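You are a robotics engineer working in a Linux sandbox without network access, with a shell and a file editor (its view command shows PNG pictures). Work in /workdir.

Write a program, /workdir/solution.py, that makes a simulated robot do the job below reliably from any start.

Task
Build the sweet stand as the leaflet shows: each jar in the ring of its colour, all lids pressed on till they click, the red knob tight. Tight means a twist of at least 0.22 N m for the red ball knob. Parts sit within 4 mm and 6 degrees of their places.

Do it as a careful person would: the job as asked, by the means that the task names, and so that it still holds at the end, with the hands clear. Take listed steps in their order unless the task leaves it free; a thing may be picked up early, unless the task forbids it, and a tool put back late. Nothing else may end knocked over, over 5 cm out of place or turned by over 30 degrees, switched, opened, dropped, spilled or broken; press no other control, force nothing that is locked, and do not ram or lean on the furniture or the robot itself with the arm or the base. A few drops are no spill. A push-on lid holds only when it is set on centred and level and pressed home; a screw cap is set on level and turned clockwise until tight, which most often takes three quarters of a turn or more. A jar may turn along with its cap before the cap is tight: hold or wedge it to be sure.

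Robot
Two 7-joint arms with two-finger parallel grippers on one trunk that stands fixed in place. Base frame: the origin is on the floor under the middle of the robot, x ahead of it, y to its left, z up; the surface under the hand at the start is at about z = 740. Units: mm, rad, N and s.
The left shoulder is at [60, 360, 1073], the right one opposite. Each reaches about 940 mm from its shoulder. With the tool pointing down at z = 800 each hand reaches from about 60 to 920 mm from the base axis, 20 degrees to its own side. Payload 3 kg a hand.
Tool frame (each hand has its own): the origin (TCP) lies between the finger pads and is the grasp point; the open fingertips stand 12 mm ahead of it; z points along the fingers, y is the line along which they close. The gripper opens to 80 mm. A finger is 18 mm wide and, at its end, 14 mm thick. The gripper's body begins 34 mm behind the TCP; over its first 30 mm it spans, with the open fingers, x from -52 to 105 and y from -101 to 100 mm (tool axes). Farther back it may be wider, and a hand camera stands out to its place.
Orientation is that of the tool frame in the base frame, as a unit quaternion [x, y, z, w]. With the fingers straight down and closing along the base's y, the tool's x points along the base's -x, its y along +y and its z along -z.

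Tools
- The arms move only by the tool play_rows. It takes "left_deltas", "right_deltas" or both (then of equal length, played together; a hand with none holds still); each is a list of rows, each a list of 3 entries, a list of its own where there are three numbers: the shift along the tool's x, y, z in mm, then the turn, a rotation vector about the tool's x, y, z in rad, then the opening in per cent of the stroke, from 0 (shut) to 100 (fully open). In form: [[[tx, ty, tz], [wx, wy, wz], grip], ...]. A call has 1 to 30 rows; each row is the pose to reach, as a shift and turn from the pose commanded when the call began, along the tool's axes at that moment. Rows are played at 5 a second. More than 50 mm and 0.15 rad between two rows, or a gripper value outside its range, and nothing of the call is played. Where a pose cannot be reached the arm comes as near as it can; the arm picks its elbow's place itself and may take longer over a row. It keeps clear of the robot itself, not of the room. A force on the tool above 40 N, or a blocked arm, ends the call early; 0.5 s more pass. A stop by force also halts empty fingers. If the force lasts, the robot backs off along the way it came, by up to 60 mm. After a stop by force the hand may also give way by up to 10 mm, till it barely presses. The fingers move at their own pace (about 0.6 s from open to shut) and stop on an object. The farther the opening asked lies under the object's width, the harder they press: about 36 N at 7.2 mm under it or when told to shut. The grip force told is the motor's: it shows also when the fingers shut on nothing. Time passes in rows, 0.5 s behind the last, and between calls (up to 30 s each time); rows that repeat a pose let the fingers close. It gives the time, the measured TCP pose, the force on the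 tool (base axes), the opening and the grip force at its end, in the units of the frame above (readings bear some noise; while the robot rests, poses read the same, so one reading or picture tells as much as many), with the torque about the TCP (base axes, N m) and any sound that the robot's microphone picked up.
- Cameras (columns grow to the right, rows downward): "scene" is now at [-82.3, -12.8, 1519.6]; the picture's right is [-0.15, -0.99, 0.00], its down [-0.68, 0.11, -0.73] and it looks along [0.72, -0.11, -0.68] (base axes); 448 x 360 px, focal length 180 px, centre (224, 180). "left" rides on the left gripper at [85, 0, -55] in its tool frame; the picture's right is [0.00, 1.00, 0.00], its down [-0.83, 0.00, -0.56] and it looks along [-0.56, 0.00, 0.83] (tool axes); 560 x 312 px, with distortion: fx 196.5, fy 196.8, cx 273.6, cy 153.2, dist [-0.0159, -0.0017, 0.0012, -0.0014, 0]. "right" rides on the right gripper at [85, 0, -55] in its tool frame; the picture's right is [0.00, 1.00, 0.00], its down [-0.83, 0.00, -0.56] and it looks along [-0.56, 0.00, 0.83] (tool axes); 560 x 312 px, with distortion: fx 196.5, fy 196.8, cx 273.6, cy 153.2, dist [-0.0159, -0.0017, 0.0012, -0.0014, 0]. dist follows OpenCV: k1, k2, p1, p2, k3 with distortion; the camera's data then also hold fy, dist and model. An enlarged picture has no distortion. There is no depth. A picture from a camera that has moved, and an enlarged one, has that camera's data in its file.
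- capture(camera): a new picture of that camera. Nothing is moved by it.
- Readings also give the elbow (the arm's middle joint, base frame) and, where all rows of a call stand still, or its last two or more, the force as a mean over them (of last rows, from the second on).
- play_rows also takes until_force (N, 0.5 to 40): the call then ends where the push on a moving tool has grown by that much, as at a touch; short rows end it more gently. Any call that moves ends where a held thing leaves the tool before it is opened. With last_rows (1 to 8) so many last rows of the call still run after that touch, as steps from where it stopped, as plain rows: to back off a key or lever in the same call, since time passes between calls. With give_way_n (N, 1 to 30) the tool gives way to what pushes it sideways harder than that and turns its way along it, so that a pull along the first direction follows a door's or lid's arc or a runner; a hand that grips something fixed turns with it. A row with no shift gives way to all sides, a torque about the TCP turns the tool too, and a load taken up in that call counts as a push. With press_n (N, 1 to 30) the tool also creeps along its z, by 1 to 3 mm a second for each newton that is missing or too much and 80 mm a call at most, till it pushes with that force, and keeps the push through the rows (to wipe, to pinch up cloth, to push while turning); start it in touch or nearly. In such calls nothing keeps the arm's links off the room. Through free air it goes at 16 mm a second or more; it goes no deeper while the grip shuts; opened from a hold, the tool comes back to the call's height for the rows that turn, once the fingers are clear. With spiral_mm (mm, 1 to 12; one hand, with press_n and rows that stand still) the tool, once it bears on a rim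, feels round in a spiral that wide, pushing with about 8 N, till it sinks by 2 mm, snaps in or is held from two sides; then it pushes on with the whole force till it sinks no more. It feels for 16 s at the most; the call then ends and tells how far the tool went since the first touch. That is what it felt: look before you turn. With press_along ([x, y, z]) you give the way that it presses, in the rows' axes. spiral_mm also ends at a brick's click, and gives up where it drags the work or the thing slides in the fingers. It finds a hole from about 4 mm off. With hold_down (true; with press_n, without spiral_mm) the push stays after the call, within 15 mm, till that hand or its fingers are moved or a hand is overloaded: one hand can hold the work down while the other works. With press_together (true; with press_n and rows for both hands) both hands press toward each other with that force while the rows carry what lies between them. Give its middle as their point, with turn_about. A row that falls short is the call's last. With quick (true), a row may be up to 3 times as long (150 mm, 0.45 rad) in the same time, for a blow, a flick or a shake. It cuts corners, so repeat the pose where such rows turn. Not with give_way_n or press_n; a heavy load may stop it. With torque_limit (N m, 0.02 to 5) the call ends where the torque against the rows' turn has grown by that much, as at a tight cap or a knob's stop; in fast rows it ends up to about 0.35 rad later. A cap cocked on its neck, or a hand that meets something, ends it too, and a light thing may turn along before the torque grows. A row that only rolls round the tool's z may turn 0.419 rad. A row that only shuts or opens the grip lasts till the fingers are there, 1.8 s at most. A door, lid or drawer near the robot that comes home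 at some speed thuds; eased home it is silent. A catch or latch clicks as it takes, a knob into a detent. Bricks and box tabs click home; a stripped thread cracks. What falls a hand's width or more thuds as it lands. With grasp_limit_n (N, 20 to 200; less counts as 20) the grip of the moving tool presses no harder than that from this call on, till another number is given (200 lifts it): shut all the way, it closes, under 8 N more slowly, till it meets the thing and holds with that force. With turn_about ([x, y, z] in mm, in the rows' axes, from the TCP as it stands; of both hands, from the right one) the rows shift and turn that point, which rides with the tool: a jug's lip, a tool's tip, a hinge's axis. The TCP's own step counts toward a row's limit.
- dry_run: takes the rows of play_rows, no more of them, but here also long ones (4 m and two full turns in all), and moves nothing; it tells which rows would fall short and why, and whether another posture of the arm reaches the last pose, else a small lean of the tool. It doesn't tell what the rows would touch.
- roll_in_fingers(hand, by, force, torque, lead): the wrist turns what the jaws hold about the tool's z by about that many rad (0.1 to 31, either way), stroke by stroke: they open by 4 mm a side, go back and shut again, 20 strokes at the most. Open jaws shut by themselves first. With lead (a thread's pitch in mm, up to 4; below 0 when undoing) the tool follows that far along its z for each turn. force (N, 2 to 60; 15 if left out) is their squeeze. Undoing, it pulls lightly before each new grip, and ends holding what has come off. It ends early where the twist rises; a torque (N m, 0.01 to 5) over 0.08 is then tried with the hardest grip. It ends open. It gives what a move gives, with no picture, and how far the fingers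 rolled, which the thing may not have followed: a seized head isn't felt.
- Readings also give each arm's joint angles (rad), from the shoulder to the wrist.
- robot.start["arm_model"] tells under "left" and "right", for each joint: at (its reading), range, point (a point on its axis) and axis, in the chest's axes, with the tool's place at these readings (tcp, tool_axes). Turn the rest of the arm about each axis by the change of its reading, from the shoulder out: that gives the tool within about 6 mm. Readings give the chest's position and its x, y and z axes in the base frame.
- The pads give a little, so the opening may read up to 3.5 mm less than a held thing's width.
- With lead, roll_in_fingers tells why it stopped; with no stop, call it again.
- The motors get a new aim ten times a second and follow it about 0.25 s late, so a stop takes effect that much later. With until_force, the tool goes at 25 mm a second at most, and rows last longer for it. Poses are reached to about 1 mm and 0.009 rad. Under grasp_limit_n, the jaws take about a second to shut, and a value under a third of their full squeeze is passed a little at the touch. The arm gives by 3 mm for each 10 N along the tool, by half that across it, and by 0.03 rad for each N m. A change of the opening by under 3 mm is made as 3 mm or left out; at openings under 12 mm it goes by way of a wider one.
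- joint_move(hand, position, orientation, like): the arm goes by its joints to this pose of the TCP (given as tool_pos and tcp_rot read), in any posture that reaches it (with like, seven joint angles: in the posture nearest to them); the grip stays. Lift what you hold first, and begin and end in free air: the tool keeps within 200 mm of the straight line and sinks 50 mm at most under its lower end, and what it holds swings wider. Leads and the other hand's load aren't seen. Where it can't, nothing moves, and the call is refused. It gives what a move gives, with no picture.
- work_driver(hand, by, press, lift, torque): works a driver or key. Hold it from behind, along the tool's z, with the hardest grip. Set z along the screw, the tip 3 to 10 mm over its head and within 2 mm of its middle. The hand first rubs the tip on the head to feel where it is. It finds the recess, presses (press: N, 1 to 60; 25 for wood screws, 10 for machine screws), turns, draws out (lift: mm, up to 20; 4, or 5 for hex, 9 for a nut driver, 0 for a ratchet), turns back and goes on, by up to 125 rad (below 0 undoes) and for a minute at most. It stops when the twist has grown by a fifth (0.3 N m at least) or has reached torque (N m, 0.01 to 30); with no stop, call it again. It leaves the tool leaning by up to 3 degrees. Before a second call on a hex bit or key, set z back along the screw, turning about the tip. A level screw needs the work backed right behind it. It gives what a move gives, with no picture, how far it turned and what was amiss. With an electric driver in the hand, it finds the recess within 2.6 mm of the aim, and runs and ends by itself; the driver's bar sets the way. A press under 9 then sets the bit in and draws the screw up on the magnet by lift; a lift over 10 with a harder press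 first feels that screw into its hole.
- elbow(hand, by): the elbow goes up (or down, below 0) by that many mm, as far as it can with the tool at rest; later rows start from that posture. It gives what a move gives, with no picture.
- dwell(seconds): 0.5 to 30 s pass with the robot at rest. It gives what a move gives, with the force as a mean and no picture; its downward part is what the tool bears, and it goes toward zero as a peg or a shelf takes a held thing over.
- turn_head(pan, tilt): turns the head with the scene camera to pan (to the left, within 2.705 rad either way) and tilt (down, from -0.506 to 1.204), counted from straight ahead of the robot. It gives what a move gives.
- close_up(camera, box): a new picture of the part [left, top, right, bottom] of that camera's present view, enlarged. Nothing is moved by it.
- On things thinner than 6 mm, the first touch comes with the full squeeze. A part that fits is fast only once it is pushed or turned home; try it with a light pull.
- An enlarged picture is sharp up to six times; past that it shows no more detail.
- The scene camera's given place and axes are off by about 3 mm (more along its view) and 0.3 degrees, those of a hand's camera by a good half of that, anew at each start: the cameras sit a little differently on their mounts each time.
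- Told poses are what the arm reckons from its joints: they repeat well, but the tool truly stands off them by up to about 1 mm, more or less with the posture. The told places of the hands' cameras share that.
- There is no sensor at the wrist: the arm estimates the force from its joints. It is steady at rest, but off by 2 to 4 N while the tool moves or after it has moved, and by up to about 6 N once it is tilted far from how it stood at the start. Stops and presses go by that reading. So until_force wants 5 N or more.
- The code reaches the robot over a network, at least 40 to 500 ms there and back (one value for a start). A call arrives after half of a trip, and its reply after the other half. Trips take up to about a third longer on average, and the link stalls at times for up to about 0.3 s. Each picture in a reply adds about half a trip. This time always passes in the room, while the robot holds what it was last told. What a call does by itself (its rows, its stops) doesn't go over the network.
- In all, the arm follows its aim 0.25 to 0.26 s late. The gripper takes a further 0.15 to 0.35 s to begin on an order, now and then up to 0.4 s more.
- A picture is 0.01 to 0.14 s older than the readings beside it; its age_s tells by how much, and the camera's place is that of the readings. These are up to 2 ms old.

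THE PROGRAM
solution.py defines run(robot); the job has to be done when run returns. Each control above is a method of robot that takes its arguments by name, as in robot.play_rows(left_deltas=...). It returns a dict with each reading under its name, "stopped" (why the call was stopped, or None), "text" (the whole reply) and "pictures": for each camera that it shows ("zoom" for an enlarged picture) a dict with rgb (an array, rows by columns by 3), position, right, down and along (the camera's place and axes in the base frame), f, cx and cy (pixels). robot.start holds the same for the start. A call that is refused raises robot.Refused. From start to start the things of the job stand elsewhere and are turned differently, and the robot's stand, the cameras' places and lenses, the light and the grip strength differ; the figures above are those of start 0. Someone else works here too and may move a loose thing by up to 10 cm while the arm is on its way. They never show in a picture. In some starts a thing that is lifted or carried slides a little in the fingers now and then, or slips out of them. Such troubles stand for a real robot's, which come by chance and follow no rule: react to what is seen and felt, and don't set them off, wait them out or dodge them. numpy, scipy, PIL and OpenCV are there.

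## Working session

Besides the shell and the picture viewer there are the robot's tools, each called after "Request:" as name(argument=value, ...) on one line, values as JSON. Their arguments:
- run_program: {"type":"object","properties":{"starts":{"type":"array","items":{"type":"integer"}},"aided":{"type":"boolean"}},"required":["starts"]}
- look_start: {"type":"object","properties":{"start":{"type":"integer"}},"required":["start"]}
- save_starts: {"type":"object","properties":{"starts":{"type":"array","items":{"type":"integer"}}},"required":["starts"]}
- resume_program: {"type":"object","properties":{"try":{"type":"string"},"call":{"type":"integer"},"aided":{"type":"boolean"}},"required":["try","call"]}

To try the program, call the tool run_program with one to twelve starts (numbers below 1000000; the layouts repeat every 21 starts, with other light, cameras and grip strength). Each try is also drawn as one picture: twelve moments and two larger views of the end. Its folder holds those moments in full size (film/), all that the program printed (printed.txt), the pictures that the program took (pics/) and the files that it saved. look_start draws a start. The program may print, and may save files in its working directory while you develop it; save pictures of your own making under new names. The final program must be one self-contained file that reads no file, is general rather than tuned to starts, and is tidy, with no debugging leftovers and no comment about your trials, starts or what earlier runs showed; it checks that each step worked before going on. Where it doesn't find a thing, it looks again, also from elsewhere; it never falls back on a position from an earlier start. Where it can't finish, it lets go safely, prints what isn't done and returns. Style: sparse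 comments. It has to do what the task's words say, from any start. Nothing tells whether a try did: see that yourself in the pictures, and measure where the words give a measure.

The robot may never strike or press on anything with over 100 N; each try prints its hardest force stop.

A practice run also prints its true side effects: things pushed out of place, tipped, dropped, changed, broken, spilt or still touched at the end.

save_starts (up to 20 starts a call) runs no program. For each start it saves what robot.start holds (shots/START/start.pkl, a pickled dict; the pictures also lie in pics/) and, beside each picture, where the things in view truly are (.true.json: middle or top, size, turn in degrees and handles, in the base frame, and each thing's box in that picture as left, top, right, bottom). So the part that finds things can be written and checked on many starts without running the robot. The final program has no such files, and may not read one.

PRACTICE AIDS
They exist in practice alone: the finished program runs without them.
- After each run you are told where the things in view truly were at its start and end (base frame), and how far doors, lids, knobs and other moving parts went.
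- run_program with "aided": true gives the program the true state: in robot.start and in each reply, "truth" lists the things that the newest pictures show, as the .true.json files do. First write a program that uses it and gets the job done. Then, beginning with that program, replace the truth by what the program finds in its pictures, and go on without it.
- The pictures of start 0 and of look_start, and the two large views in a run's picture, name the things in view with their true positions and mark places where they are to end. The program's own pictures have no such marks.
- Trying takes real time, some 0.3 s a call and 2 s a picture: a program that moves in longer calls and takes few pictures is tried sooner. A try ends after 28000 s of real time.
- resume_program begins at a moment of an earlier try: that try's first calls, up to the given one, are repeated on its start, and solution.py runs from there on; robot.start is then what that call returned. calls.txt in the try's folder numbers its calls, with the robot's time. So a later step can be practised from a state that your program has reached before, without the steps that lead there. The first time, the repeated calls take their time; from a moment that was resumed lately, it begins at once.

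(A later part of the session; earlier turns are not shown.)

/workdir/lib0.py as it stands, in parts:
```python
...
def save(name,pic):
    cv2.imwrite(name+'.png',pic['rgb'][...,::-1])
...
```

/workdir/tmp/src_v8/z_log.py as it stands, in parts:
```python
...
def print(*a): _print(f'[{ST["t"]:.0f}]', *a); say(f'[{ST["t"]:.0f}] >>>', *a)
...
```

```bash
cd /workdir && cat src/d_parts.py src/e_survey.py
```

```text
class Grasp(NamedTuple):
    height: float  # over the foot
    width: float
    opening: float  # on the way in
    slop: float = 0.067  # how far askew a lying part may be to the jaws

    def level(self, pitch):
        """Height of the pads; leaning fingers take hold a little higher."""
        return self.height + max(0, 9 * abs(np.sin(pitch)) + 6 * np.cos(pitch) - 7.5)


class Kind(NamedTuple):
    shape: tuple  # cylinders as radius, bottom, top
    grasps: tuple = ()  # the surest first
    pitches: tuple = ()  # how the fingers may lean when the part is fitted
    rise: float = 0  # height over its place from which it comes straight down
    rests: tuple = ()  # tilts at which it may lie after a fall
    rough: tuple = ()  # further grasps for when it lies
    proof: float = 0.52  # share of its outline by which it is known in a search


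JAR = Kind(shape=((27, 0, 57), (21.5, 57, 75)), grasps=(Grasp(47, 53.6, 66), Grasp(71.5, 41, 56)),
           pitches=(0, 10, 5, 20, 30, 35), rise=60, proof=0.45,
           rests=(90, 180), rough=(Grasp(43, 53.6, 80, 0.3), Grasp(13, 53.6, 80, 0.3)))
LID = Kind(shape=((25.5, 0, 13), (8, 13, 28)), grasps=(Grasp(20.5, 14.6, 34),), pitches=(0, 10, 5, 20, 30, 35), rise=50,
           rests=(141, 90), rough=(Grasp(5, 50, 66), Grasp(5, 50, 78, 0.3)))
LONG = Kind(shape=((10, 0, 125),), grasps=(Grasp(113, 19.4, 40),), pitches=(55, 60), rise=256,
            rests=(90,), rough=(Grasp(95, 19.4, 60, 0.5), Grasp(62, 19.4, 60, 0.5)))
SHORT = Kind(shape=((10, 0, 60),), grasps=(Grasp(37, 19.4, 40), Grasp(47, 19.4, 40)), pitches=(0, 10, 20), rise=100,
             rests=(90,), rough=(Grasp(44, 19.4, 60, 0.5),))
TIER = Kind(shape=((86, 0, 13), (12, 0, 40)), grasps=(Grasp(25, 23.7, 42),), pitches=(-45, -50, -40), rise=132)
KNOB = Kind(shape=((16.5, 15, 26), (9, 0, 15), (13, 9, 33)), grasps=(Grasp(16, 32, 50), Grasp(21, 32, 50)),
            pitches=(0,), rise=38, rests=(67, 180))
BASE = Kind(shape=((112, 0, 44),))
ROD = Kind(shape=((5, 0, 269),))
KNOB_HEAD = ((10, 8.7), (12.3, 9.7), (15, 13), (16.3, 16.5), (16.7, 20.5), (15.9, 25.5), (13.8, 29.7), (10.7, 32.5))
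LEANS = np.array([0, 10, 20, 30, 35, 40, -20, -30, -40, -50, -55]) * DEG

PLATE, TIER_PLATE, RING_HEIGHT, LID_SEAT, ROD_TOP = 36, 5, 8, 66, 269
STACK = {LONG: 36, TIER: 161, SHORT: 201, KNOB: 261}
LOWER = {'green': -36, 'yellow': -108, 'red': 180, 'blue': 36, 'orange': 108}
UPPER = {'purple': 0, 'white': 120, 'pink': -120}


class Part:
    def __init__(self, name, kind, colour=None):
        self.name, self.kind, self.colour = name, kind, colour
        self.radius, self.height = kind.shape[0][0], kind.shape[-1][2]
        self.pos, self.R = None, np.eye(3)
        self.seat = None  # where it was last meant to go
        self.on_stand = False  # rides with the base
        self.fitted = False
        self.astray = False  # has to be looked for round its last place
        self.turned_round = 0
        self.misses = 0

    def cylinders(self):
        if tilt(self.R) > 4 * DEG:
            balls = self.balls()
            centres = self.pos + balls[:, :3] @ self.R.T
            return [(x, y, r + 2, z - r, z + r) for (x, y, z), r in zip(centres, balls[:, 3])]
        x, y, z = self.pos
        return [(x, y, r, z + z0, z + z1) for r, z0, z1 in self.kind.shape]

    def balls(self):
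        rows = []
        for r, z0, z1 in self.kind.shape:
            if r < 17:
                rows += [(0, 0, z, r) for z in np.linspace(z0 + 6, z1 - 6, int((z1 - z0) / 8) + 1)]
            else:
                rows += [(*polar(r - 6, a, z), 6.5) for a in np.linspace(0, 360, int(0.6 * r), endpoint=False)
                         for z in np.linspace(z0 + 6, z1 - 6, int((z1 - z0) / 16) + 1)]
        return np.array(rows, float)

    def lies(self):
        return tilt(self.R) > 30 * DEG

    def middle(self, fit=None):
        pose = fit or self
        return pose.pos + self.height / 2 * pose.R[:, 2]

    def grip_point(self, height):
        """Where the pads take hold; on a thin part that lies, a little over its axis."""
        return self.pos + height * self.R[:, 2] + self.lies() * max(0, 12.5 - self.radius) * UP

    def fitting_holds(self):
        """Ways to hold it for fitting, as dislike, grasp and pitch of the fingers against its axis."""
        pitches = np.array(self.kind.pitches) * DEG
        return [(1.5 * rank + (pitch - pitches[0]) ** 2 / 2, grasp, pitch)
                for rank, grasp in enumerate(self.kind.grasps) for pitch in pitches]

    def relay_holds(self, slant):
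        """The same for putting it on the table with its axis at a slant."""
        overturned = self.kind is LID and tilt(self.R) > 70 * DEG
        grasps = (() if overturned else self.kind.grasps) + (self.kind.rough if self.lies() else ())
        tilts = (tilt(self.R), -tilt(self.R)) if self.lies() else (0,)
        return [(1.5 * rank + lean ** 2 / 2, grasp, lean + t) for rank, grasp in enumerate(grasps) for lean in LEANS
                for t in tilts if abs(lean + t - np.sign(t) * slant) < 62 * DEG and self.fits_hand(grasp, lean + t)]

    def fits_hand(self, grasp, pitch):
        centres = grasp.level(pitch) * UP + (HAND_BALLS[:, :3] - PAD) @ attitude(0.0, pitch).T
        return gap_to([(0, 0, *cylinder) for cylinder in self.kind.shape], centres, HAND_BALLS[:, 3]) > 3

    def righted(self):
        """The slant at which it is let go to stand it up. A lid tips upright by itself; others may need two goes."""
        if self.kind is LID and tilt(self.R) > 70 * DEG:
            return 52 * DEG
        return 90 * DEG if tilt(self.R) > 135 * DEG else 0.0

    def next_slants(self):
        """Slants at which it may be put down next: righted, or else as it lies but with its top toward the robot."""
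        return [self.righted()] + ([tilt(self.R)] if self.lies() and self.turned_round <= self.misses // 2 else [])

    def lift(self, slant):
        """Height of its foot over the level that it touches at a slant."""
        return max(r * np.sin(slant) - z * np.cos(slant) for r, *ends in self.kind.shape for z in ends)

    def span(self, slant):
        """Radius of the room that it needs at a slant."""
        return np.hypot(self.radius, self.height / 2 * np.sin(slant))

    def foot_over(self, point, axis):
        """Where its foot is when it touches a level with its middle over a point of it."""
        return point - self.height / 2 * axis * [1, 1, 0] + self.lift(np.arccos(min(axis[2], 1))) * UP

    def reverse(self):
        self.pos, self.R = self.pos + self.height * self.R[:, 2], self.R @ rot_y(np.pi)

    def rests(self, xy, level):
        """Poses in which the part may stand or lie on a level, with its middle over xy."""
        for slant in (0, *self.kind.rests):
            for turn in range(0, 360, 15 if slant % 180 or self.kind is TIER else 360):
                R = rot_z(turn * DEG) @ rot_y(slant * DEG)
                yield self.foot_over(np.r_[xy, level], R[:, 2]), R

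    def stands_at(self, seat):
        return norm((self.pos - seat)[:2]) < 3.5 and abs(self.pos[2] - seat[2]) < 3.5 and tilt(self.R) < 4 * DEG

    def ring(self, colour):
        """Middle of the floor of one of this plate's rings."""
        local = polar(76, LOWER[colour], PLATE) if self.kind is BASE else polar(52, UPPER[colour], TIER_PLATE)
        return self.pos + self.R @ local

    def outline(self, eye):
        top, beside = self.height * UP, eye[2] - self.height / 2 < 0.8 * np.hypot(*eye[:2])
        if self.kind is BASE:
            rows = [arc(eye, PLATE * UP, 111.7, ANY)] + [ring(eye, polar(76, a, PLATE), c) for c, a in LOWER.items()]
        elif self.kind is ROD:
            rows = [arc(eye, top, 2.9, ANY), flanks(eye, 4.7, ROD_TOP - 40, ROD_TOP - 11, ANY)]
        elif self.kind is TIER:
            rows = [ring(eye, polar(52, UPPER[c], TIER_PLATE), c) for c in ('purple', 'pink')]
            rows += [arc(eye, TIER_PLATE * UP, 86, ANY), arc(eye, top, 12, ANY)]
        elif self.kind is JAR:
            mix = ANY if self.colour == 'white' else tone(self.colour)
            rows = [arc(eye, 16.5 * UP, 26.8, mix, 1, out=-UP), arc(eye, 36.4 * UP, 26.8, ANY, 1),
                    flanks(eye, 26.8, 8, 55, ANY), arc(eye, 3.6 * UP, 26.8, ANY, np.sign(eye[2])),
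                    arc(eye, 74.6 * UP, 20.6, ANY, np.sign(75 - eye[2]))]
            rows += [flanks(eye, 20.6, 64, 75, ANY)] if beside else []
        elif self.kind is LID and eye[2] < 0:
            rows = [arc(eye, 0 * UP, 25, ANY), arc(eye, 0 * UP, 21.8, ANY), arc(eye, 10.7 * UP, 25.1, ANY, 1),
                    flanks(eye, 25, 0, 11, ANY)]
        elif self.kind is LID:
            rim = arc(eye, 10.7 * UP, 25.1, ANY, int(eye[2] < 30))
            rows = [rim[~hidden(rim[:, 0], eye, [(0, 0, 8.5, 11, 28)])], arc(eye, 0.2 * UP, 25, ANY, 1),
                    flanks(eye, 25, 0, 11, ANY), arc(eye, 27.3 * UP, 7.2, ANY, -1 if eye[2] > 40 else 1)]
        elif self.kind is KNOB:
            head = contour(eye, KNOB_HEAD)
            neck = np.vstack([arc(eye, 0 * UP, 9, ANY, int(eye[2] > 0)), flanks(eye, 9, 0, 8, ANY)])
            rows = [head[~hidden(head[:, 0], eye, [(0, 0, 9, -2, 8)])],
                    neck[~hidden(neck[:, 0], eye, [(0, 0, 16.3, 15, 25), (0, 0, 13, 10, 31)])]]
            rows += [arc(eye, 0 * UP, 4.1, LIGHT, inner=True)] if eye[2] < -50 else []
        else:
            rows = [flanks(eye, 10, 0, self.height, ANY), arc(eye, top, 9.9, ANY, int(eye[2] < top[2] + 15))]
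            rows += [arc(eye, top, 5.4, LIGHT, inner=True)] if eye[2] > top[2] + 15 else []
            rows += [arc(eye, 0 * UP, 9.9, ANY, np.sign(eye[2]))] if beside else []
        return np.vstack(rows)

    def turning(self, R):
        """The motion of turning about the vertical, where that shows."""
        return [turn_about(self.height / 2 * R[:, 2], UP)] if self.kind in (BASE, TIER) or tilt(R) > 30 * DEG else []

    def fit(self, views, span, blockers=()):
        """Its place in these views, within span of where it is thought to be."""
        motions = [X, Y, Z, *self.turning(self.R)]
        fit = match(views, self.outline, self.pos, self.R, motions, (span, span, 3, 4)[:len(motions)], blockers)
        return fit._replace(pos=np.r_[fit.pos[:2], self.pos[2]])

    def fit_resting(self, views, pos, R, span, blockers):
        """Like fit, from any guess and with the height fixed."""
        motions = [X, Y, *self.turning(R)]
        return match(views, self.outline, pos, R, motions, (span, span, 8)[:len(motions)], blockers)

    def fit_freely(self, views, pos, R, blockers):
        """Like fit, with height and tilt left open."""
        fit = match(views, self.outline, pos, R, [X, Y, Z], (4, 4, 6), blockers)
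        turns = [turn_about(0.35 * self.height * R[:, 2], axis) for axis in R.T[:3 if self.kind is TIER else 2]]
        fit = match(views, self.outline, fit.pos, fit.R, [X, Y, *turns], [3, 3] + [14] * len(turns), blockers)
        return match(views, self.outline, fit.pos, fit.R, [X, Y, Z, *turns], [3, 3, 4] + [5] * len(turns), blockers)


class TopView:
    """Pictures from above, laid on level planes over the table."""
    STEP = 2.0
    CELLS = np.stack(np.meshgrid(np.arange(440, 1000, STEP), np.arange(-760, 440, STEP), indexing='ij'), -1)

    def __init__(self, views):
        self.views = views
        self.room = np.full(self.CELLS.shape[:2], np.inf)

    def layers(self, z):
        cells = np.dstack([self.CELLS, np.full(self.CELLS.shape[:2], z)])
        for view in self.views:
            pixels = view.project(cells)
            yield view.sample(view.tones, pixels), view.sample(view.free, pixels) > 0.9

    @staticmethod
    def slope(image, blur):
        down, right = np.gradient(cv2.GaussianBlur(image.astype(np.float32), (0, 0), blur))
        return down + 1j * right

    def offsets(self, reach):
        steps = self.STEP * np.arange(-int(reach / self.STEP), int(reach / self.STEP) + 1)
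        return np.add.outer(steps, 1j * steps)

    def at(self, image, cells):
        return image[tuple(((cells - self.CELLS[0, 0]) / self.STEP).astype(int).T)]

    def ridge(self, distance):
        return np.maximum(0, 1 - abs(distance) / self.STEP)

    def edges(self, z, mix, blur, power):
        """Directions of the edges at a height, as complex numbers; with power 2 either side may be the brighter."""
        total, count = 0, 0.7
        for tones, seen in self.layers(z):
            slope = self.slope(tones @ mix, blur)
            total, count = total + seen * (-slope / (abs(slope) + 0.025)) ** power, count + seen
        return total / count

    def circles(self, z, radii, mix, blur=0.7, power=1):
        """How well level circles are outlined around each cell; a negative radius is a hole."""
        offset, kernel = self.offsets(max(radii) + 4), 0
        for r in radii:
            rim = self.ridge(abs(offset) - abs(r))
            kernel = kernel + rim / rim.sum() * (-np.sign(r) * np.exp(-1j * np.angle(offset))) ** power
        return fftconvolve(self.edges(z, mix, blur, power), kernel / len(radii), 'same').real

    def bars(self, z, length, radius):
        """How well a lying tube is outlined around each cell."""
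        edges, best = self.edges(z, LIGHT, 0.6, 2), -1
        for turn in np.exp(1j * np.arange(0, np.pi, 10 / length)):
            offset = self.offsets(length / 2 + 6) / turn
            along, across = abs(offset.real) - length / 2, abs(offset.imag) - radius
            kernel = 2 * self.ridge(along) * (across < 0) - self.ridge(across) * (along < 0)
            best = np.maximum(best, fftconvolve(edges, kernel / abs(kernel).sum() / turn ** 2, 'same').real)
        return best

    def sweets(self, z):
        """How lumpy and of what colour each cell is."""
        lumps, colour, count = 0, 0, 1e-6
        for tones, seen in self.layers(z):
            slope = self.slope(tones @ LIGHT, 0.5)
            slope = seen * slope / (abs(slope) + 0.06)
            square = slope ** 2
            energy, a, b = (cv2.GaussianBlur(image, (0, 0), 3) for image in (abs(square), square.real, square.imag))
            lumps, count = lumps + seen * np.log(energy - np.hypot(a, b) + 0.01), count + seen
            colour = colour + seen[..., None] * (tones - tones.mean(2, keepdims=True))
        lumps = np.exp((lumps + 0.3 * np.log(0.01)) / (count + 0.3))
        return cv2.GaussianBlur(lumps, (0, 0), 5), cv2.GaussianBlur(colour / count[..., None], (0, 0), 4)

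    def trays(self):
        """The two blue trays, the left one first; none unless both are seen."""
        blue, count = 0, 1e-6
        for tones, seen in self.layers(TABLE + 10):
            blue, count = blue + seen * (tones[..., 2] - tones[..., 0] > 0.25), count + seen
        yaws, covers = np.arange(-9, 9.1, 1.5) * DEG, []
        for yaw in yaws:
            offset = self.offsets(200) * np.exp(-1j * yaw)
            inside = (abs(offset.real) < TRAY_SIZE[0] / 2) & (abs(offset.imag) < TRAY_SIZE[1] / 2)
            covers.append(fftconvolve(blue / count, inside / inside.sum(), 'same'))
        trays = []
        for side in (1, -1):
            cover = np.array(covers) * (side * (self.CELLS[..., 1] + 170) > 150)
            k, i, j = np.unravel_index(cover.argmax(), cover.shape)
            if cover.max() > 0.2:
                trays.append(Tray(self.CELLS[i, j], yaws[k]))
        return trays if len(trays) == 2 else []

    def likeness(self, part, level):
        """How much each cell looks like the middle of this part, standing or fallen on a level."""
        if part.kind is JAR:
            lumps, colours = self.sweets(level + 42)
            return 2 * lumps * np.exp(-(norm(colours - COLOURS[part.colour]) / 0.4) ** 2)
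        if part.kind in (LONG, SHORT):
            standing = self.circles(level + part.height, [10, -5.5], LIGHT, 0.5)
            return np.maximum(standing, self.bars(level + 10, part.height, 10))
        if part.kind is KNOB:
            return self.circles(level + 19, [17], tone('red'), 1)
        if part.kind is LID:
            return np.maximum(*(self.circles(level + z, [r], LIGHT, power=2) for z, r in ((10, 25), (23, 23))))
        return self.circles(level + TIER_PLATE, [part.radius], LIGHT, power=2)

    def claim(self, score, radius, least):
        """The best cell that no other part takes up, if it is good enough."""
        score = np.where(self.room > radius - 4, score, -1)
        if score.max() < least:
            return None
        cell = self.CELLS.reshape(-1, 2)[score.argmax()]
        self.keep_off(cell, radius)
        return cell

    def keep_off(self, pos, radius):
        self.room = np.minimum(self.room, norm(self.CELLS - pos[:2]) - radius)

    def find(self, parts, trays):
        """Fits for those of the parts that are seen standing on the table or the trays."""
        lumps, colours = self.sweets(TABLE + 55)
        detectors = {
            BASE: lambda: (self.circles(TABLE + PLATE, [112], LIGHT, power=2), 0.3),
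            TIER: lambda: (self.circles(TABLE + 8, [86], LIGHT), 0.48),
            LONG: lambda: (self.circles(TABLE + 127, [10, -5.5], LIGHT, 0.5), 0.43),
            SHORT: lambda: (self.circles(TABLE + 62, [10, -5.5], LIGHT, 0.5), 0.45),
            LID: lambda: (self.circles(TABLE + 14, [25.5], LIGHT) - lumps / 2, 0.44),
            KNOB: lambda: (self.circles(TABLE + 24, [17], tone('red'), 1) - lumps, 0.35)}
        found = {}
        for kind, detector in detectors.items():
            wanted = [part for part in parts if part.kind is kind]
            if wanted:
                score, least = detector()
                found.update({part: self.claim(score, part.radius, least) for part in wanted})
        jars = [part for part in parts if part.kind is JAR]
        lumps[(self.CELLS[..., 0] > 900) & (self.CELLS[..., 1] < -200)] = 0
        cells = [cell for cell in (self.claim(lumps, 24, 0.18) for _ in jars) if cell is not None]
        if cells:
            misfit = norm(self.at(colours, cells)[:, None] - [COLOURS[jar.colour] for jar in jars])
            found.update({jars[j]: cells[i] for i, j in zip(*linear_sum_assignment(misfit ** 2)) if misfit[i, j] < 0.4})
        return {part: self.refine(part, cell, trays) for part, cell in found.items() if cell is not None}

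    def refine(self, part, cell, trays):
        pos = np.append(cell, TABLE if part.kind is BASE else floor_at(cell, trays))
        if part.kind not in (BASE, TIER):
            span = 8 if part.kind is JAR else 4
            return match(self.views, part.outline, pos, np.eye(3), [X, Y], (span, span))
        turns = rot_z(np.arange(0, 360, 3) * DEG)
        merit = [sum(view.agreement(*edges[1:]).sum() for view in self.views
                     for edges in [view.edges(part.outline, pos, R, ())] if len(edges[0])) for R in turns]
        return match(self.views, part.outline, pos, turns[np.argmax(merit)], [X, Y, TURN], (4, 4, 4))
```

```bash
cd /workdir && cat src/c_see.py; sed -n 395,490p runs/035_start113/calls.txt | tr '\n' ';'; ls runs/035_start113; ls runs/035_start113/pics | grep png | tr '\n' ' '
```

```text
# Colours are differences of the logarithms of red, green and blue from their mean.
COLOURS = {'red': (0.56, -0.25, -0.31), 'orange': (0.56, -0.02, -0.54), 'yellow': (0.44, 0.21, -0.65),
           'green': (-0.13, 0.33, -0.20), 'blue': (-0.28, -0.05, 0.33), 'purple': (0.06, -0.24, 0.18),
           'pink': (0.30, -0.22, -0.08), 'white': (0.05, 0.01, -0.06)}
TRAY_COLOUR = np.array([-0.25, 0.0, 0.25])
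LIGHT, ANY = np.full(3, 0.58), np.zeros(3)
PICTURE, FOCAL = np.array([560.0, 312.0]), 196.5
CAMERA_AXES = np.array([[0, 1, 0], [-0.827, 0, -0.5622], [-0.5622, 0, 0.827]]).T
X, Y, Z, _, _, TURN = np.diag([1, 1, 1, DEG, DEG, DEG])


def tone(colour):
    """The mix of channels in which a colour stands out from both table and tray."""
    return LIGHT if colour == 'white' else unit(COLOURS[colour] - TRAY_COLOUR / 2)


# An outline is rows of point, tangent, outward direction and the tone that falls off outward (ANY: not known).
def arc(eye, centre, r, mix, part=0, inner=False, out=None):
    """A level circle; part 1 is its half that faces the eye, -1 the other half."""
    a = np.linspace(0, 2 * np.pi, int(24 + 1.2 * r), endpoint=False)
    radial = np.stack([np.cos(a), np.sin(a), 0 * a], 1)
    points = centre + r * radial
    out = (-radial if inner else radial) if out is None else out
    rows = np.stack(np.broadcast_arrays(points, np.cross(UP, radial), out, mix), 1)
    return rows[part * ((eye - points) * radial).sum(1) >= 0]


def line(a, b, out, mix, step=2.0):
    points = np.linspace(a, b, int(norm(np.subtract(b, a)) / step) + 3)[1:-1]
    return np.stack(np.broadcast_arrays(points, unit(np.subtract(b, a)), np.array(out, float), mix), 1)


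def flanks(eye, r, z0, z1, mix):
    """The two straight edges that an upright cylinder shows."""
    if np.hypot(*eye[:2]) < r + 0.12 * abs(eye[2] - z0):
        return np.zeros((0, 4, 3))
    heading, spread = np.arctan2(eye[1], eye[0]), np.arccos(r / np.hypot(*eye[:2]))
    outs = [np.array([np.cos(a), np.sin(a), 0]) for a in (heading - spread, heading + spread)]
    return np.vstack([line(r * out + z0 * UP, r * out + z1 * UP, out, mix, 2 + (z1 - z0) / 40) for out in outs])


def contour(eye, profile):
    """The edge that a rounded, turned body shows; its profile is rows of radius and height."""
    radii, heights = np.array(profile, float).T
    sight = eye - heights.mean() * UP
    rows = arc(eye, 0 * UP, radii.max(), ANY)
    rows[:, :3] = rows[:, :3] @ Rotation.align_vectors([sight], [UP])[0].as_matrix().T
    normals = rows[:, 2] + radii.max() * sight / (sight @ sight)
    level = norm(normals[:, :2])
    k = (np.outer(level, radii) + np.outer(normals[:, 2], heights)).argmax(1)
    rows[:, 0] = np.c_[normals[:, :2] * (radii[k] / level)[:, None], heights[k]]
    return rows


def ring(eye, foot, colour):
    mix, top = tone(colour), foot + RING_HEIGHT * UP
    return np.vstack([arc(eye, foot + UP, 30.8, mix, 1), arc(eye, top, 31.3, mix, -1),
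                      arc(eye, top, 27.5, mix, 1, True), arc(eye, foot + 2.5 * UP, 27.6, mix, -1, True)])


def hidden(points, eye, cylinders):
    """Which points lie behind upright cylinders."""
    x, y, r, z0, z1 = np.reshape(cylinders, (-1, 5)).T[..., None]
    (px, py, pz), (dx, dy, dz) = points.T, (eye - points).T + 1e-9
    low, high = np.clip((z0 - pz) / dz, 0, 1), np.clip((z1 - pz) / dz, 0, 1)
    t = np.clip(((x - px) * dx + (y - py) * dy) / (dx ** 2 + dy ** 2), np.minimum(low, high), np.maximum(low, high))
    return ((np.hypot(x - px - t * dx, y - py - t * dy) < r) & (low != high)).any(0)


class View:
    """An enlarged picture of a hand's camera; mount is how far the camera sits off its told place, in tool axes."""

    def __init__(self, picture, mount):
        self.axes = np.array([picture[key] for key in ('right', 'down', 'along')]).T
        self.R = self.axes @ CAMERA_AXES.T
        self.p = picture['position'] - self.R @ CAMERA
        self.eye = picture['position'] + self.R @ mount
        self.f, self.centre = picture['f'], np.array([picture['cx'], picture['cy']]) - 0.5
        self.tones = np.log(cv2.GaussianBlur(picture['rgb'].astype(np.float32), (0, 0), 1.1) + 15)
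        self.slopes = [cv2.Scharr(self.tones, -1, dx, 1 - dx, scale=1 / 32) for dx in (1, 0)]
        self.free = np.zeros(self.tones.shape[:2], np.float32)
        self.free[3:-3, 3:-3] = 1

    def project(self, points):
        d = (points - self.eye) @ self.axes
        return self.centre + self.f * d[..., :2] / np.maximum(d[..., 2:], 1)

    def cover_hand(self, opening):
        """Marks where the fingers and the gripper's body block the view."""
        sections = [(9.5, -1.5, 14, 13), (9.5, -1.5, 14, -6), (11, 5, 25, -16), (15, 8, 30, -34)]
        solids = [[(x, side * (opening / 2 + y), z) for half, *faces, z in pair for x in (-half, half) for y in faces]
                  for pair in zip(sections, sections[1:]) for side in (1, -1)]
        solids += [[(x, y, z) for x in (-21, 21) for y in (-104, 104) for z in (-33, -60)]]
        for corners in solids:
            pixels = self.project(self.p + np.array(corners) @ self.R.T).round().astype(np.int32)
            cv2.fillConvexPoly(self.free, cv2.convexHull(pixels), 0)

    @staticmethod
    def sample(image, pixels):
        grid = pixels.astype(np.float32).reshape(-1, pixels.shape[-2], 2)
        return cv2.remap(image, grid, None, cv2.INTER_LINEAR).reshape(pixels.shape[:-1] + image.shape[2:])

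    def contrast(self, pixels, normals, mix):
        """Steepness of the picture across and along edges."""
        gx, gy = (self.sample(slope, pixels) for slope in self.slopes)
        nx, ny = normals[:, :1], normals[:, 1:]
        across, along = -gx * nx - gy * ny, gx * ny - gy * nx
        known = mix.any(1)
        return [np.where(known, (g * mix).sum(-1), norm(g)) for g in (across, along)]

    def agreement(self, pixels, normals, mix):
        across, along = self.contrast(pixels, normals, mix)
        return (np.maximum(across, 0) ** 2 - along ** 2) / (across ** 2 + along ** 2 + 0.015 ** 2)

    def edges(self, outline, pos, R, blockers):
        """The visible part of an outline at a pose: points, pixels, normals in the picture and tones."""
        rows = outline(R.T @ (self.eye - pos))
        points, tangents, outs = pos + rows[:, 0] @ R.T, rows[:, 1] @ R.T, rows[:, 2] @ R.T
        pixels = self.project(points)
        normals = unit(self.project(points + 0.1 * tangents) - pixels)[:, ::-1] * [1, -1]
        normals *= np.sign(((self.project(points + 0.1 * outs) - pixels) * normals).sum(1))[:, None]
        seen = (self.sample(self.free, pixels) > 0.9) & ~hidden(points, self.eye, blockers)
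        return points[seen], pixels[seen], normals[seen], rows[seen, 3]

    def offsets(self, pixels, normals, mix, reach):
        """How far out along the normals the picture's edges lie, and how sure each is."""
        steps = np.arange(-reach, reach + 0.1, 0.5)
        across, along = self.contrast(pixels + steps[:, None, None] * normals, normals, mix)
        peak = (across[1:-1] >= across[:-2]) & (across[1:-1] > across[2:]) & (across[1:-1] > 1.5 * abs(along[1:-1]))
        merit = peak * np.sqrt(np.maximum(across[1:-1], 0)) * np.exp(-(steps[1:-1, None] / reach) ** 2)
        k, i = merit.argmax(0) + 1, np.arange(len(pixels))
        before, top, after = across[k - 1, i], across[k, i], across[k + 1, i]
        fine = np.clip((before - after) / np.minimum(4 * (before - 2 * top + after), -1e-9), -0.25, 0.25)
        return steps[k] + fine, (merit.max(0) > 0) * top ** 2 / (top ** 2 + 0.015 ** 2)


class Fit(NamedTuple):
    pos: np.ndarray
    R: np.ndarray
    share: float  # of the visible outline that lies on edges
    points: int = 0  # of the outline that are visible

    def evidence(self):
        return (self.share - 0.3) * np.sqrt(self.points)


def turn_about(point, axis):
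    return DEG * np.r_[np.cross(point, axis), axis]


def match(views, outline, pos, R, motions, spans, blockers=()):
    """Fits an outline to pictures. Each motion is a shift and a turn about pos, searched within its span."""
    motions, spans = np.array(motions, float), np.array(spans, float)

    def linearise():
        for view in views:
            points, pixels, normals, mix = view.edges(outline, pos, R, blockers)
            if len(points):
                moved = points + 0.01 * (motions[:, None, :3] + np.cross(motions[:, None, 3:], points - pos))
                yield view, pixels, normals, mix, (view.project(moved) - pixels) / 0.01

    def move(amounts):
        twist = amounts @ motions
        return pos + twist[:3], Rotation.from_rotvec(twist[3:]).as_matrix() @ R

    seen = list(linearise())
    visible = sum(len(pixels) for _, pixels, *_ in seen)
    if visible < 22:
        return Fit(pos, R, 0.0)
    rates = np.max([np.sqrt((flow ** 2).sum(2).mean(1)) for *_, flow in seen], 0)
    counts = (spans * rates / 2.2).astype(int)
    while np.prod(2 * counts + 1) > 9000:
        counts[counts.argmax()] -= 1
    grid = np.stack(np.meshgrid(*[np.arange(-n, n + 1) * s / max(n, 1) for n, s in zip(counts, spans)]), -1)
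    grid = grid.reshape(-1, len(spans))
    merit = sum(view.agreement(pixels + np.tensordot(grid, flow, 1), normals, mix).sum(1)
                for view, pixels, normals, mix, flow in seen)
    total = grid[(merit * (1 - 0.1 * ((grid / spans) ** 2).mean(1))).argmax()]
    pos, R = move(total)
    for reach in (4, 3, 2.5, 2.5):
        rows = [(np.einsum('kni,ni->nk', flow, normals), *view.offsets(pixels, normals, mix, reach))
                for view, pixels, normals, mix, flow in linearise()]
        if not rows:
            return Fit(pos, R, 0.0, visible)
        J, off, sure = (np.concatenate(column) for column in zip(*rows))
        step, prior = np.zeros(len(spans)), 50 / spans ** 2
        for _ in range(5):
            weight = sure / (1 + ((off - J @ step) / (0.25 * reach)) ** 2)
            step = np.linalg.solve(J.T * weight @ J + np.diag(prior), J.T * weight @ off - prior * total)
        total = total + step
        pos, R = move(step)
    return Fit(pos, R, float((sure * (abs(off - J @ step) < 1.2)).mean()), len(off))


def pad_outline(eye):
    """Edges of the black pads of the open fingers, in the tool frame."""
    edges = [((8.8, 49.1, -4), (8.8, 49.1, 9), (0, 1, 0), -LIGHT), ((8.8, 44, 9.7), (8.8, 49, 9.7), UP, -LIGHT),
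             ((8.8, 44, -5.2), (8.8, 47.8, -5.2), -UP, -LIGHT), ((-8.8, 44, -5.2), (-8.8, 47.8, -5.2), (-1, 0, 0), ANY),
             ((8.8, 47.8, -5.2), (-8.8, 47.8, -5.2), (0, 1, 0), -LIGHT)]
    return np.vstack([line(a * side, b * side, out * side, mix, 0.7) for a, b, out, mix in edges
                      for side in np.array([[1, 1, 1], [1, -1, 1]])])


def mount_from(picture):
    view = View(picture, np.zeros(3))
    fit = match([view], pad_outline, view.p, view.R, np.c_[view.R.T, np.zeros((3, 3))], (8, 6, 9))
    return view.R.T @ (view.p - fit.pos), fit.share
395 709.1 s joint_move;396 711.1 s joint_move;397 715.4 s play_rows;398 717.3 s joint_move;399 719.3 s joint_move;400 719.5 s close_up;401 720.7 s joint_move;402 720.8 s close_up;403 722.0 s joint_move;404 724.6 s play_rows;405 726.1 s play_rows;406 728.8 s play_rows;407 730.8 s joint_move;408 732.1 s joint_move;409 732.3 s close_up;410 733.6 s joint_move;411 733.8 s close_up;412 734.7 s joint_move;413 740.0 s play_rows;414 742.3 s play_rows;415 747.0 s play_rows;416 748.5 s play_rows;417 751.3 s play_rows;418 753.7 s joint_move;419 753.9 s close_up;420 756.1 s play_rows;421 759.4 s joint_move;422 760.8 s joint_move;423 761.0 s close_up;424 762.2 s joint_move;425 762.4 s close_up;426 764.4 s play_rows;427 766.8 s joint_move;428 768.4 s joint_move;429 770.7 s joint_move;430 777.3 s joint_move;431 777.4 s close_up;432 779.4 s joint_move;433 779.6 s close_up;434 781.3 s joint_move;435 781.5 s close_up;436 783.6 s joint_move;437 783.8 s close_up;438 786.4 s joint_move;439 788.8 s joint_move;440 794.6 s joint_move;441 794.8 s close_up;442 796.9 s joint_move;443 798.8 s joint_move;444 799.0 s close_up;445 801.0 s joint_move;446 801.2 s close_up;447 803.1 s joint_move;448 803.3 s close_up;449 804.9 s joint_move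;450 805.1 s close_up;451 809.2 s joint_move;452 809.4 s close_up;453 811.1 s joint_move;454 811.3 s close_up;455 813.0 s joint_move;456 813.2 s close_up;457 816.7 s joint_move;458 819.1 s joint_move;459 853.5 s joint_move;460 853.7 s close_up;461 856.0 s joint_move;462 856.1 s close_up;463 857.9 s joint_move;464 858.1 s close_up;465 860.2 s joint_move;466 860.4 s close_up;467 863.1 s joint_move;468 865.6 s joint_move;469 870.0 s joint_move;470 870.2 s close_up;471 872.2 s joint_move;472 874.9 s joint_move;473 875.0 s close_up;474 877.1 s joint_move;475 877.3 s close_up;476 879.4 s joint_move;477 879.6 s close_up;478 882.1 s joint_move;479 882.3 s close_up;480 885.0 s joint_move;481 885.2 s close_up;482 887.3 s joint_move;483 887.5 s close_up;484 889.0 s joint_move;485 889.2 s close_up;486 893.2 s joint_move;487 895.1 s joint_move;488 929.5 s joint_move;489 929.7 s close_up;490 931.7 s joint_move;calls.txt
film
film.png
pics
printed.txt
solution.py
000_left.png 000_right.png 000_scene.png 002_zoom.png 004_zoom.png 008_zoom.png 010_zoom.png 012_zoom.png 015_zoom.png 021_zoom.png 024_zoom.png 027_zoom.png 029_zoom.png 032_zoom.png 037_zoom.png 039_zoom.png 050_zoom.png 052_zoom.png 059_zoom.png 066_zoom.png 069_zoom.png 079_zoom.png 081_zoom.png 088_zoom.png 097_zoom.png 099_zoom.png 109_zoom.png 111_zoom.png 117_zoom.png 124_zoom.png 126_zoom.png 133_zoom.png 147_zoom.png 150_zoom.png 158_zoom.png 167_zoom.png 169_zoom.png 178_zoom.png 180_zoom.png 186_zoom.png 191_zoom.png 193_zoom.png 200_zoom.png 202_zoom.png 207_zoom.png 215_zoom.png 217_zoom.png 225_zoom.png 227_zoom.png 238_zoom.png 240_zoom.png 247_zoom.png 250_zoom.png 260_zoom.png 262_zoom.png 270_zoom.png 272_zoom.png 283_zoom.png 285_zoom.png 295_zoom.png 297_zoom.png 310_zoom.png 312_zoom.png 322_zoom.png 324_zoom.png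 335_zoom.png 342_zoom.png 344_zoom.png 351_zoom.png 362_zoom.png 366_zoom.png 368_zoom.png 376_zoom.png 378_zoom.png 389_zoom.png 391_zoom.png 397_zoom.png 399_zoom.png 407_zoom.png 409_zoom.png 412_zoom.png 422_zoom.png 429_zoom.png 431_zoom.png 438_zoom.png 449_zoom.png 451_zoom.png 458_zoom.png 460_zoom.png 469_zoom.png 473_zoom.png 475_zoom.png 481_zoom.png 483_zoom.png 485_zoom.png 487_zoom.png 492_zoom.png 495_zoom.png 497_zoom.png 499_zoom.png 501_zoom.png 503_zoom.png 505_zoom.png 507_zoom.png 512_zoom.png 514_zoom.png 516_zoom.png 518_zoom.png 522_zoom.png 525_zoom.png 527_zoom.png 529_zoom.png 531_zoom.png 533_zoom.png 535_zoom.png 537_zoom.png 542_zoom.png 544_zoom.png 546_zoom.png 548_zoom.png 552_zoom.png 555_zoom.png 557_zoom.png 559_zoom.png 561_zoom.png 563_zoom.png 565_zoom.png 567_zoom.png 572_zoom.png 574_zoom.png 576_zoom.png 578_zoom.png 583_zoom.png 586_zoom.png 588_zoom.png 590_zoom.png 592_zoom.png 594_zoom.png 596_zoom.png 598_zoom.png 603_zoom.png 605_zoom.png 607_zoom.png 609_zoom.png 614_zoom.png 617_zoom.png 619_zoom.png 621_zoom.png 624_zoom.png 627_zoom.png 629_zoom.png 631_zoom.png 
```

```bash
cd /workdir && python3 - <<'E'
from PIL import Image, ImageDraw
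ns=[8,10,12,15,469,473,475,481,483,485,487,503,505,507]
W,H=520,290
m=Image.new('RGB',(W*3,H*5))
for i,n in enumerate(ns):
    im=Image.open(f'runs/035_start113/pics/{n:03d}_zoom.png').convert('RGB'); print(n,im.size)
    im=im.point(lambda v:int(255*(v/255)**0.7)).resize((W,H)); ImageDraw.Draw(im).text((4,4),str(n),fill='yellow'); m.paste(im,(i%3*W,i//3*H))
m.save('tmp/m113.png')
E
ls -t tmp | head -60
```

```text
8 (560, 312)
10 (560, 312)
12 (560, 312)
15 (560, 312)
469 (560, 312)
473 (560, 312)
475 (560, 312)
481 (560, 312)
483 (560, 312)
485 (560, 312)
487 (560, 312)
503 (560, 312)
505 (560, 312)
507 (560, 312)
m113.png
ends.png
chk.py
solution_v8.py
src_v8
o2.txt
o1.txt
q3.py
src_v7
st.py
sk.py
o2_old.txt
o1_old.txt
src_v6
q2.py
q1.py
o2.png
o.png
kn.py
d3.py
d2.py
d1.py
pl.py
cases.py
src_v5
mc2.py
rt.py
routes20.pkl
routes8.pkl
pl2.py
exp6.py
k7.py
k6.py
mc.py
m.png
k5.py
k4.py
why.py
off.py
k3.py
src_v4
mk.py
exp5.py
src_v3
src_v2
src_v1
l4.py
l3.py
l2.py
l1.py
k2.py
k1.py
v1.py
exp4.py
t8.py
m1.png
slides.py
rep3.py
bias.py
pt.py
```

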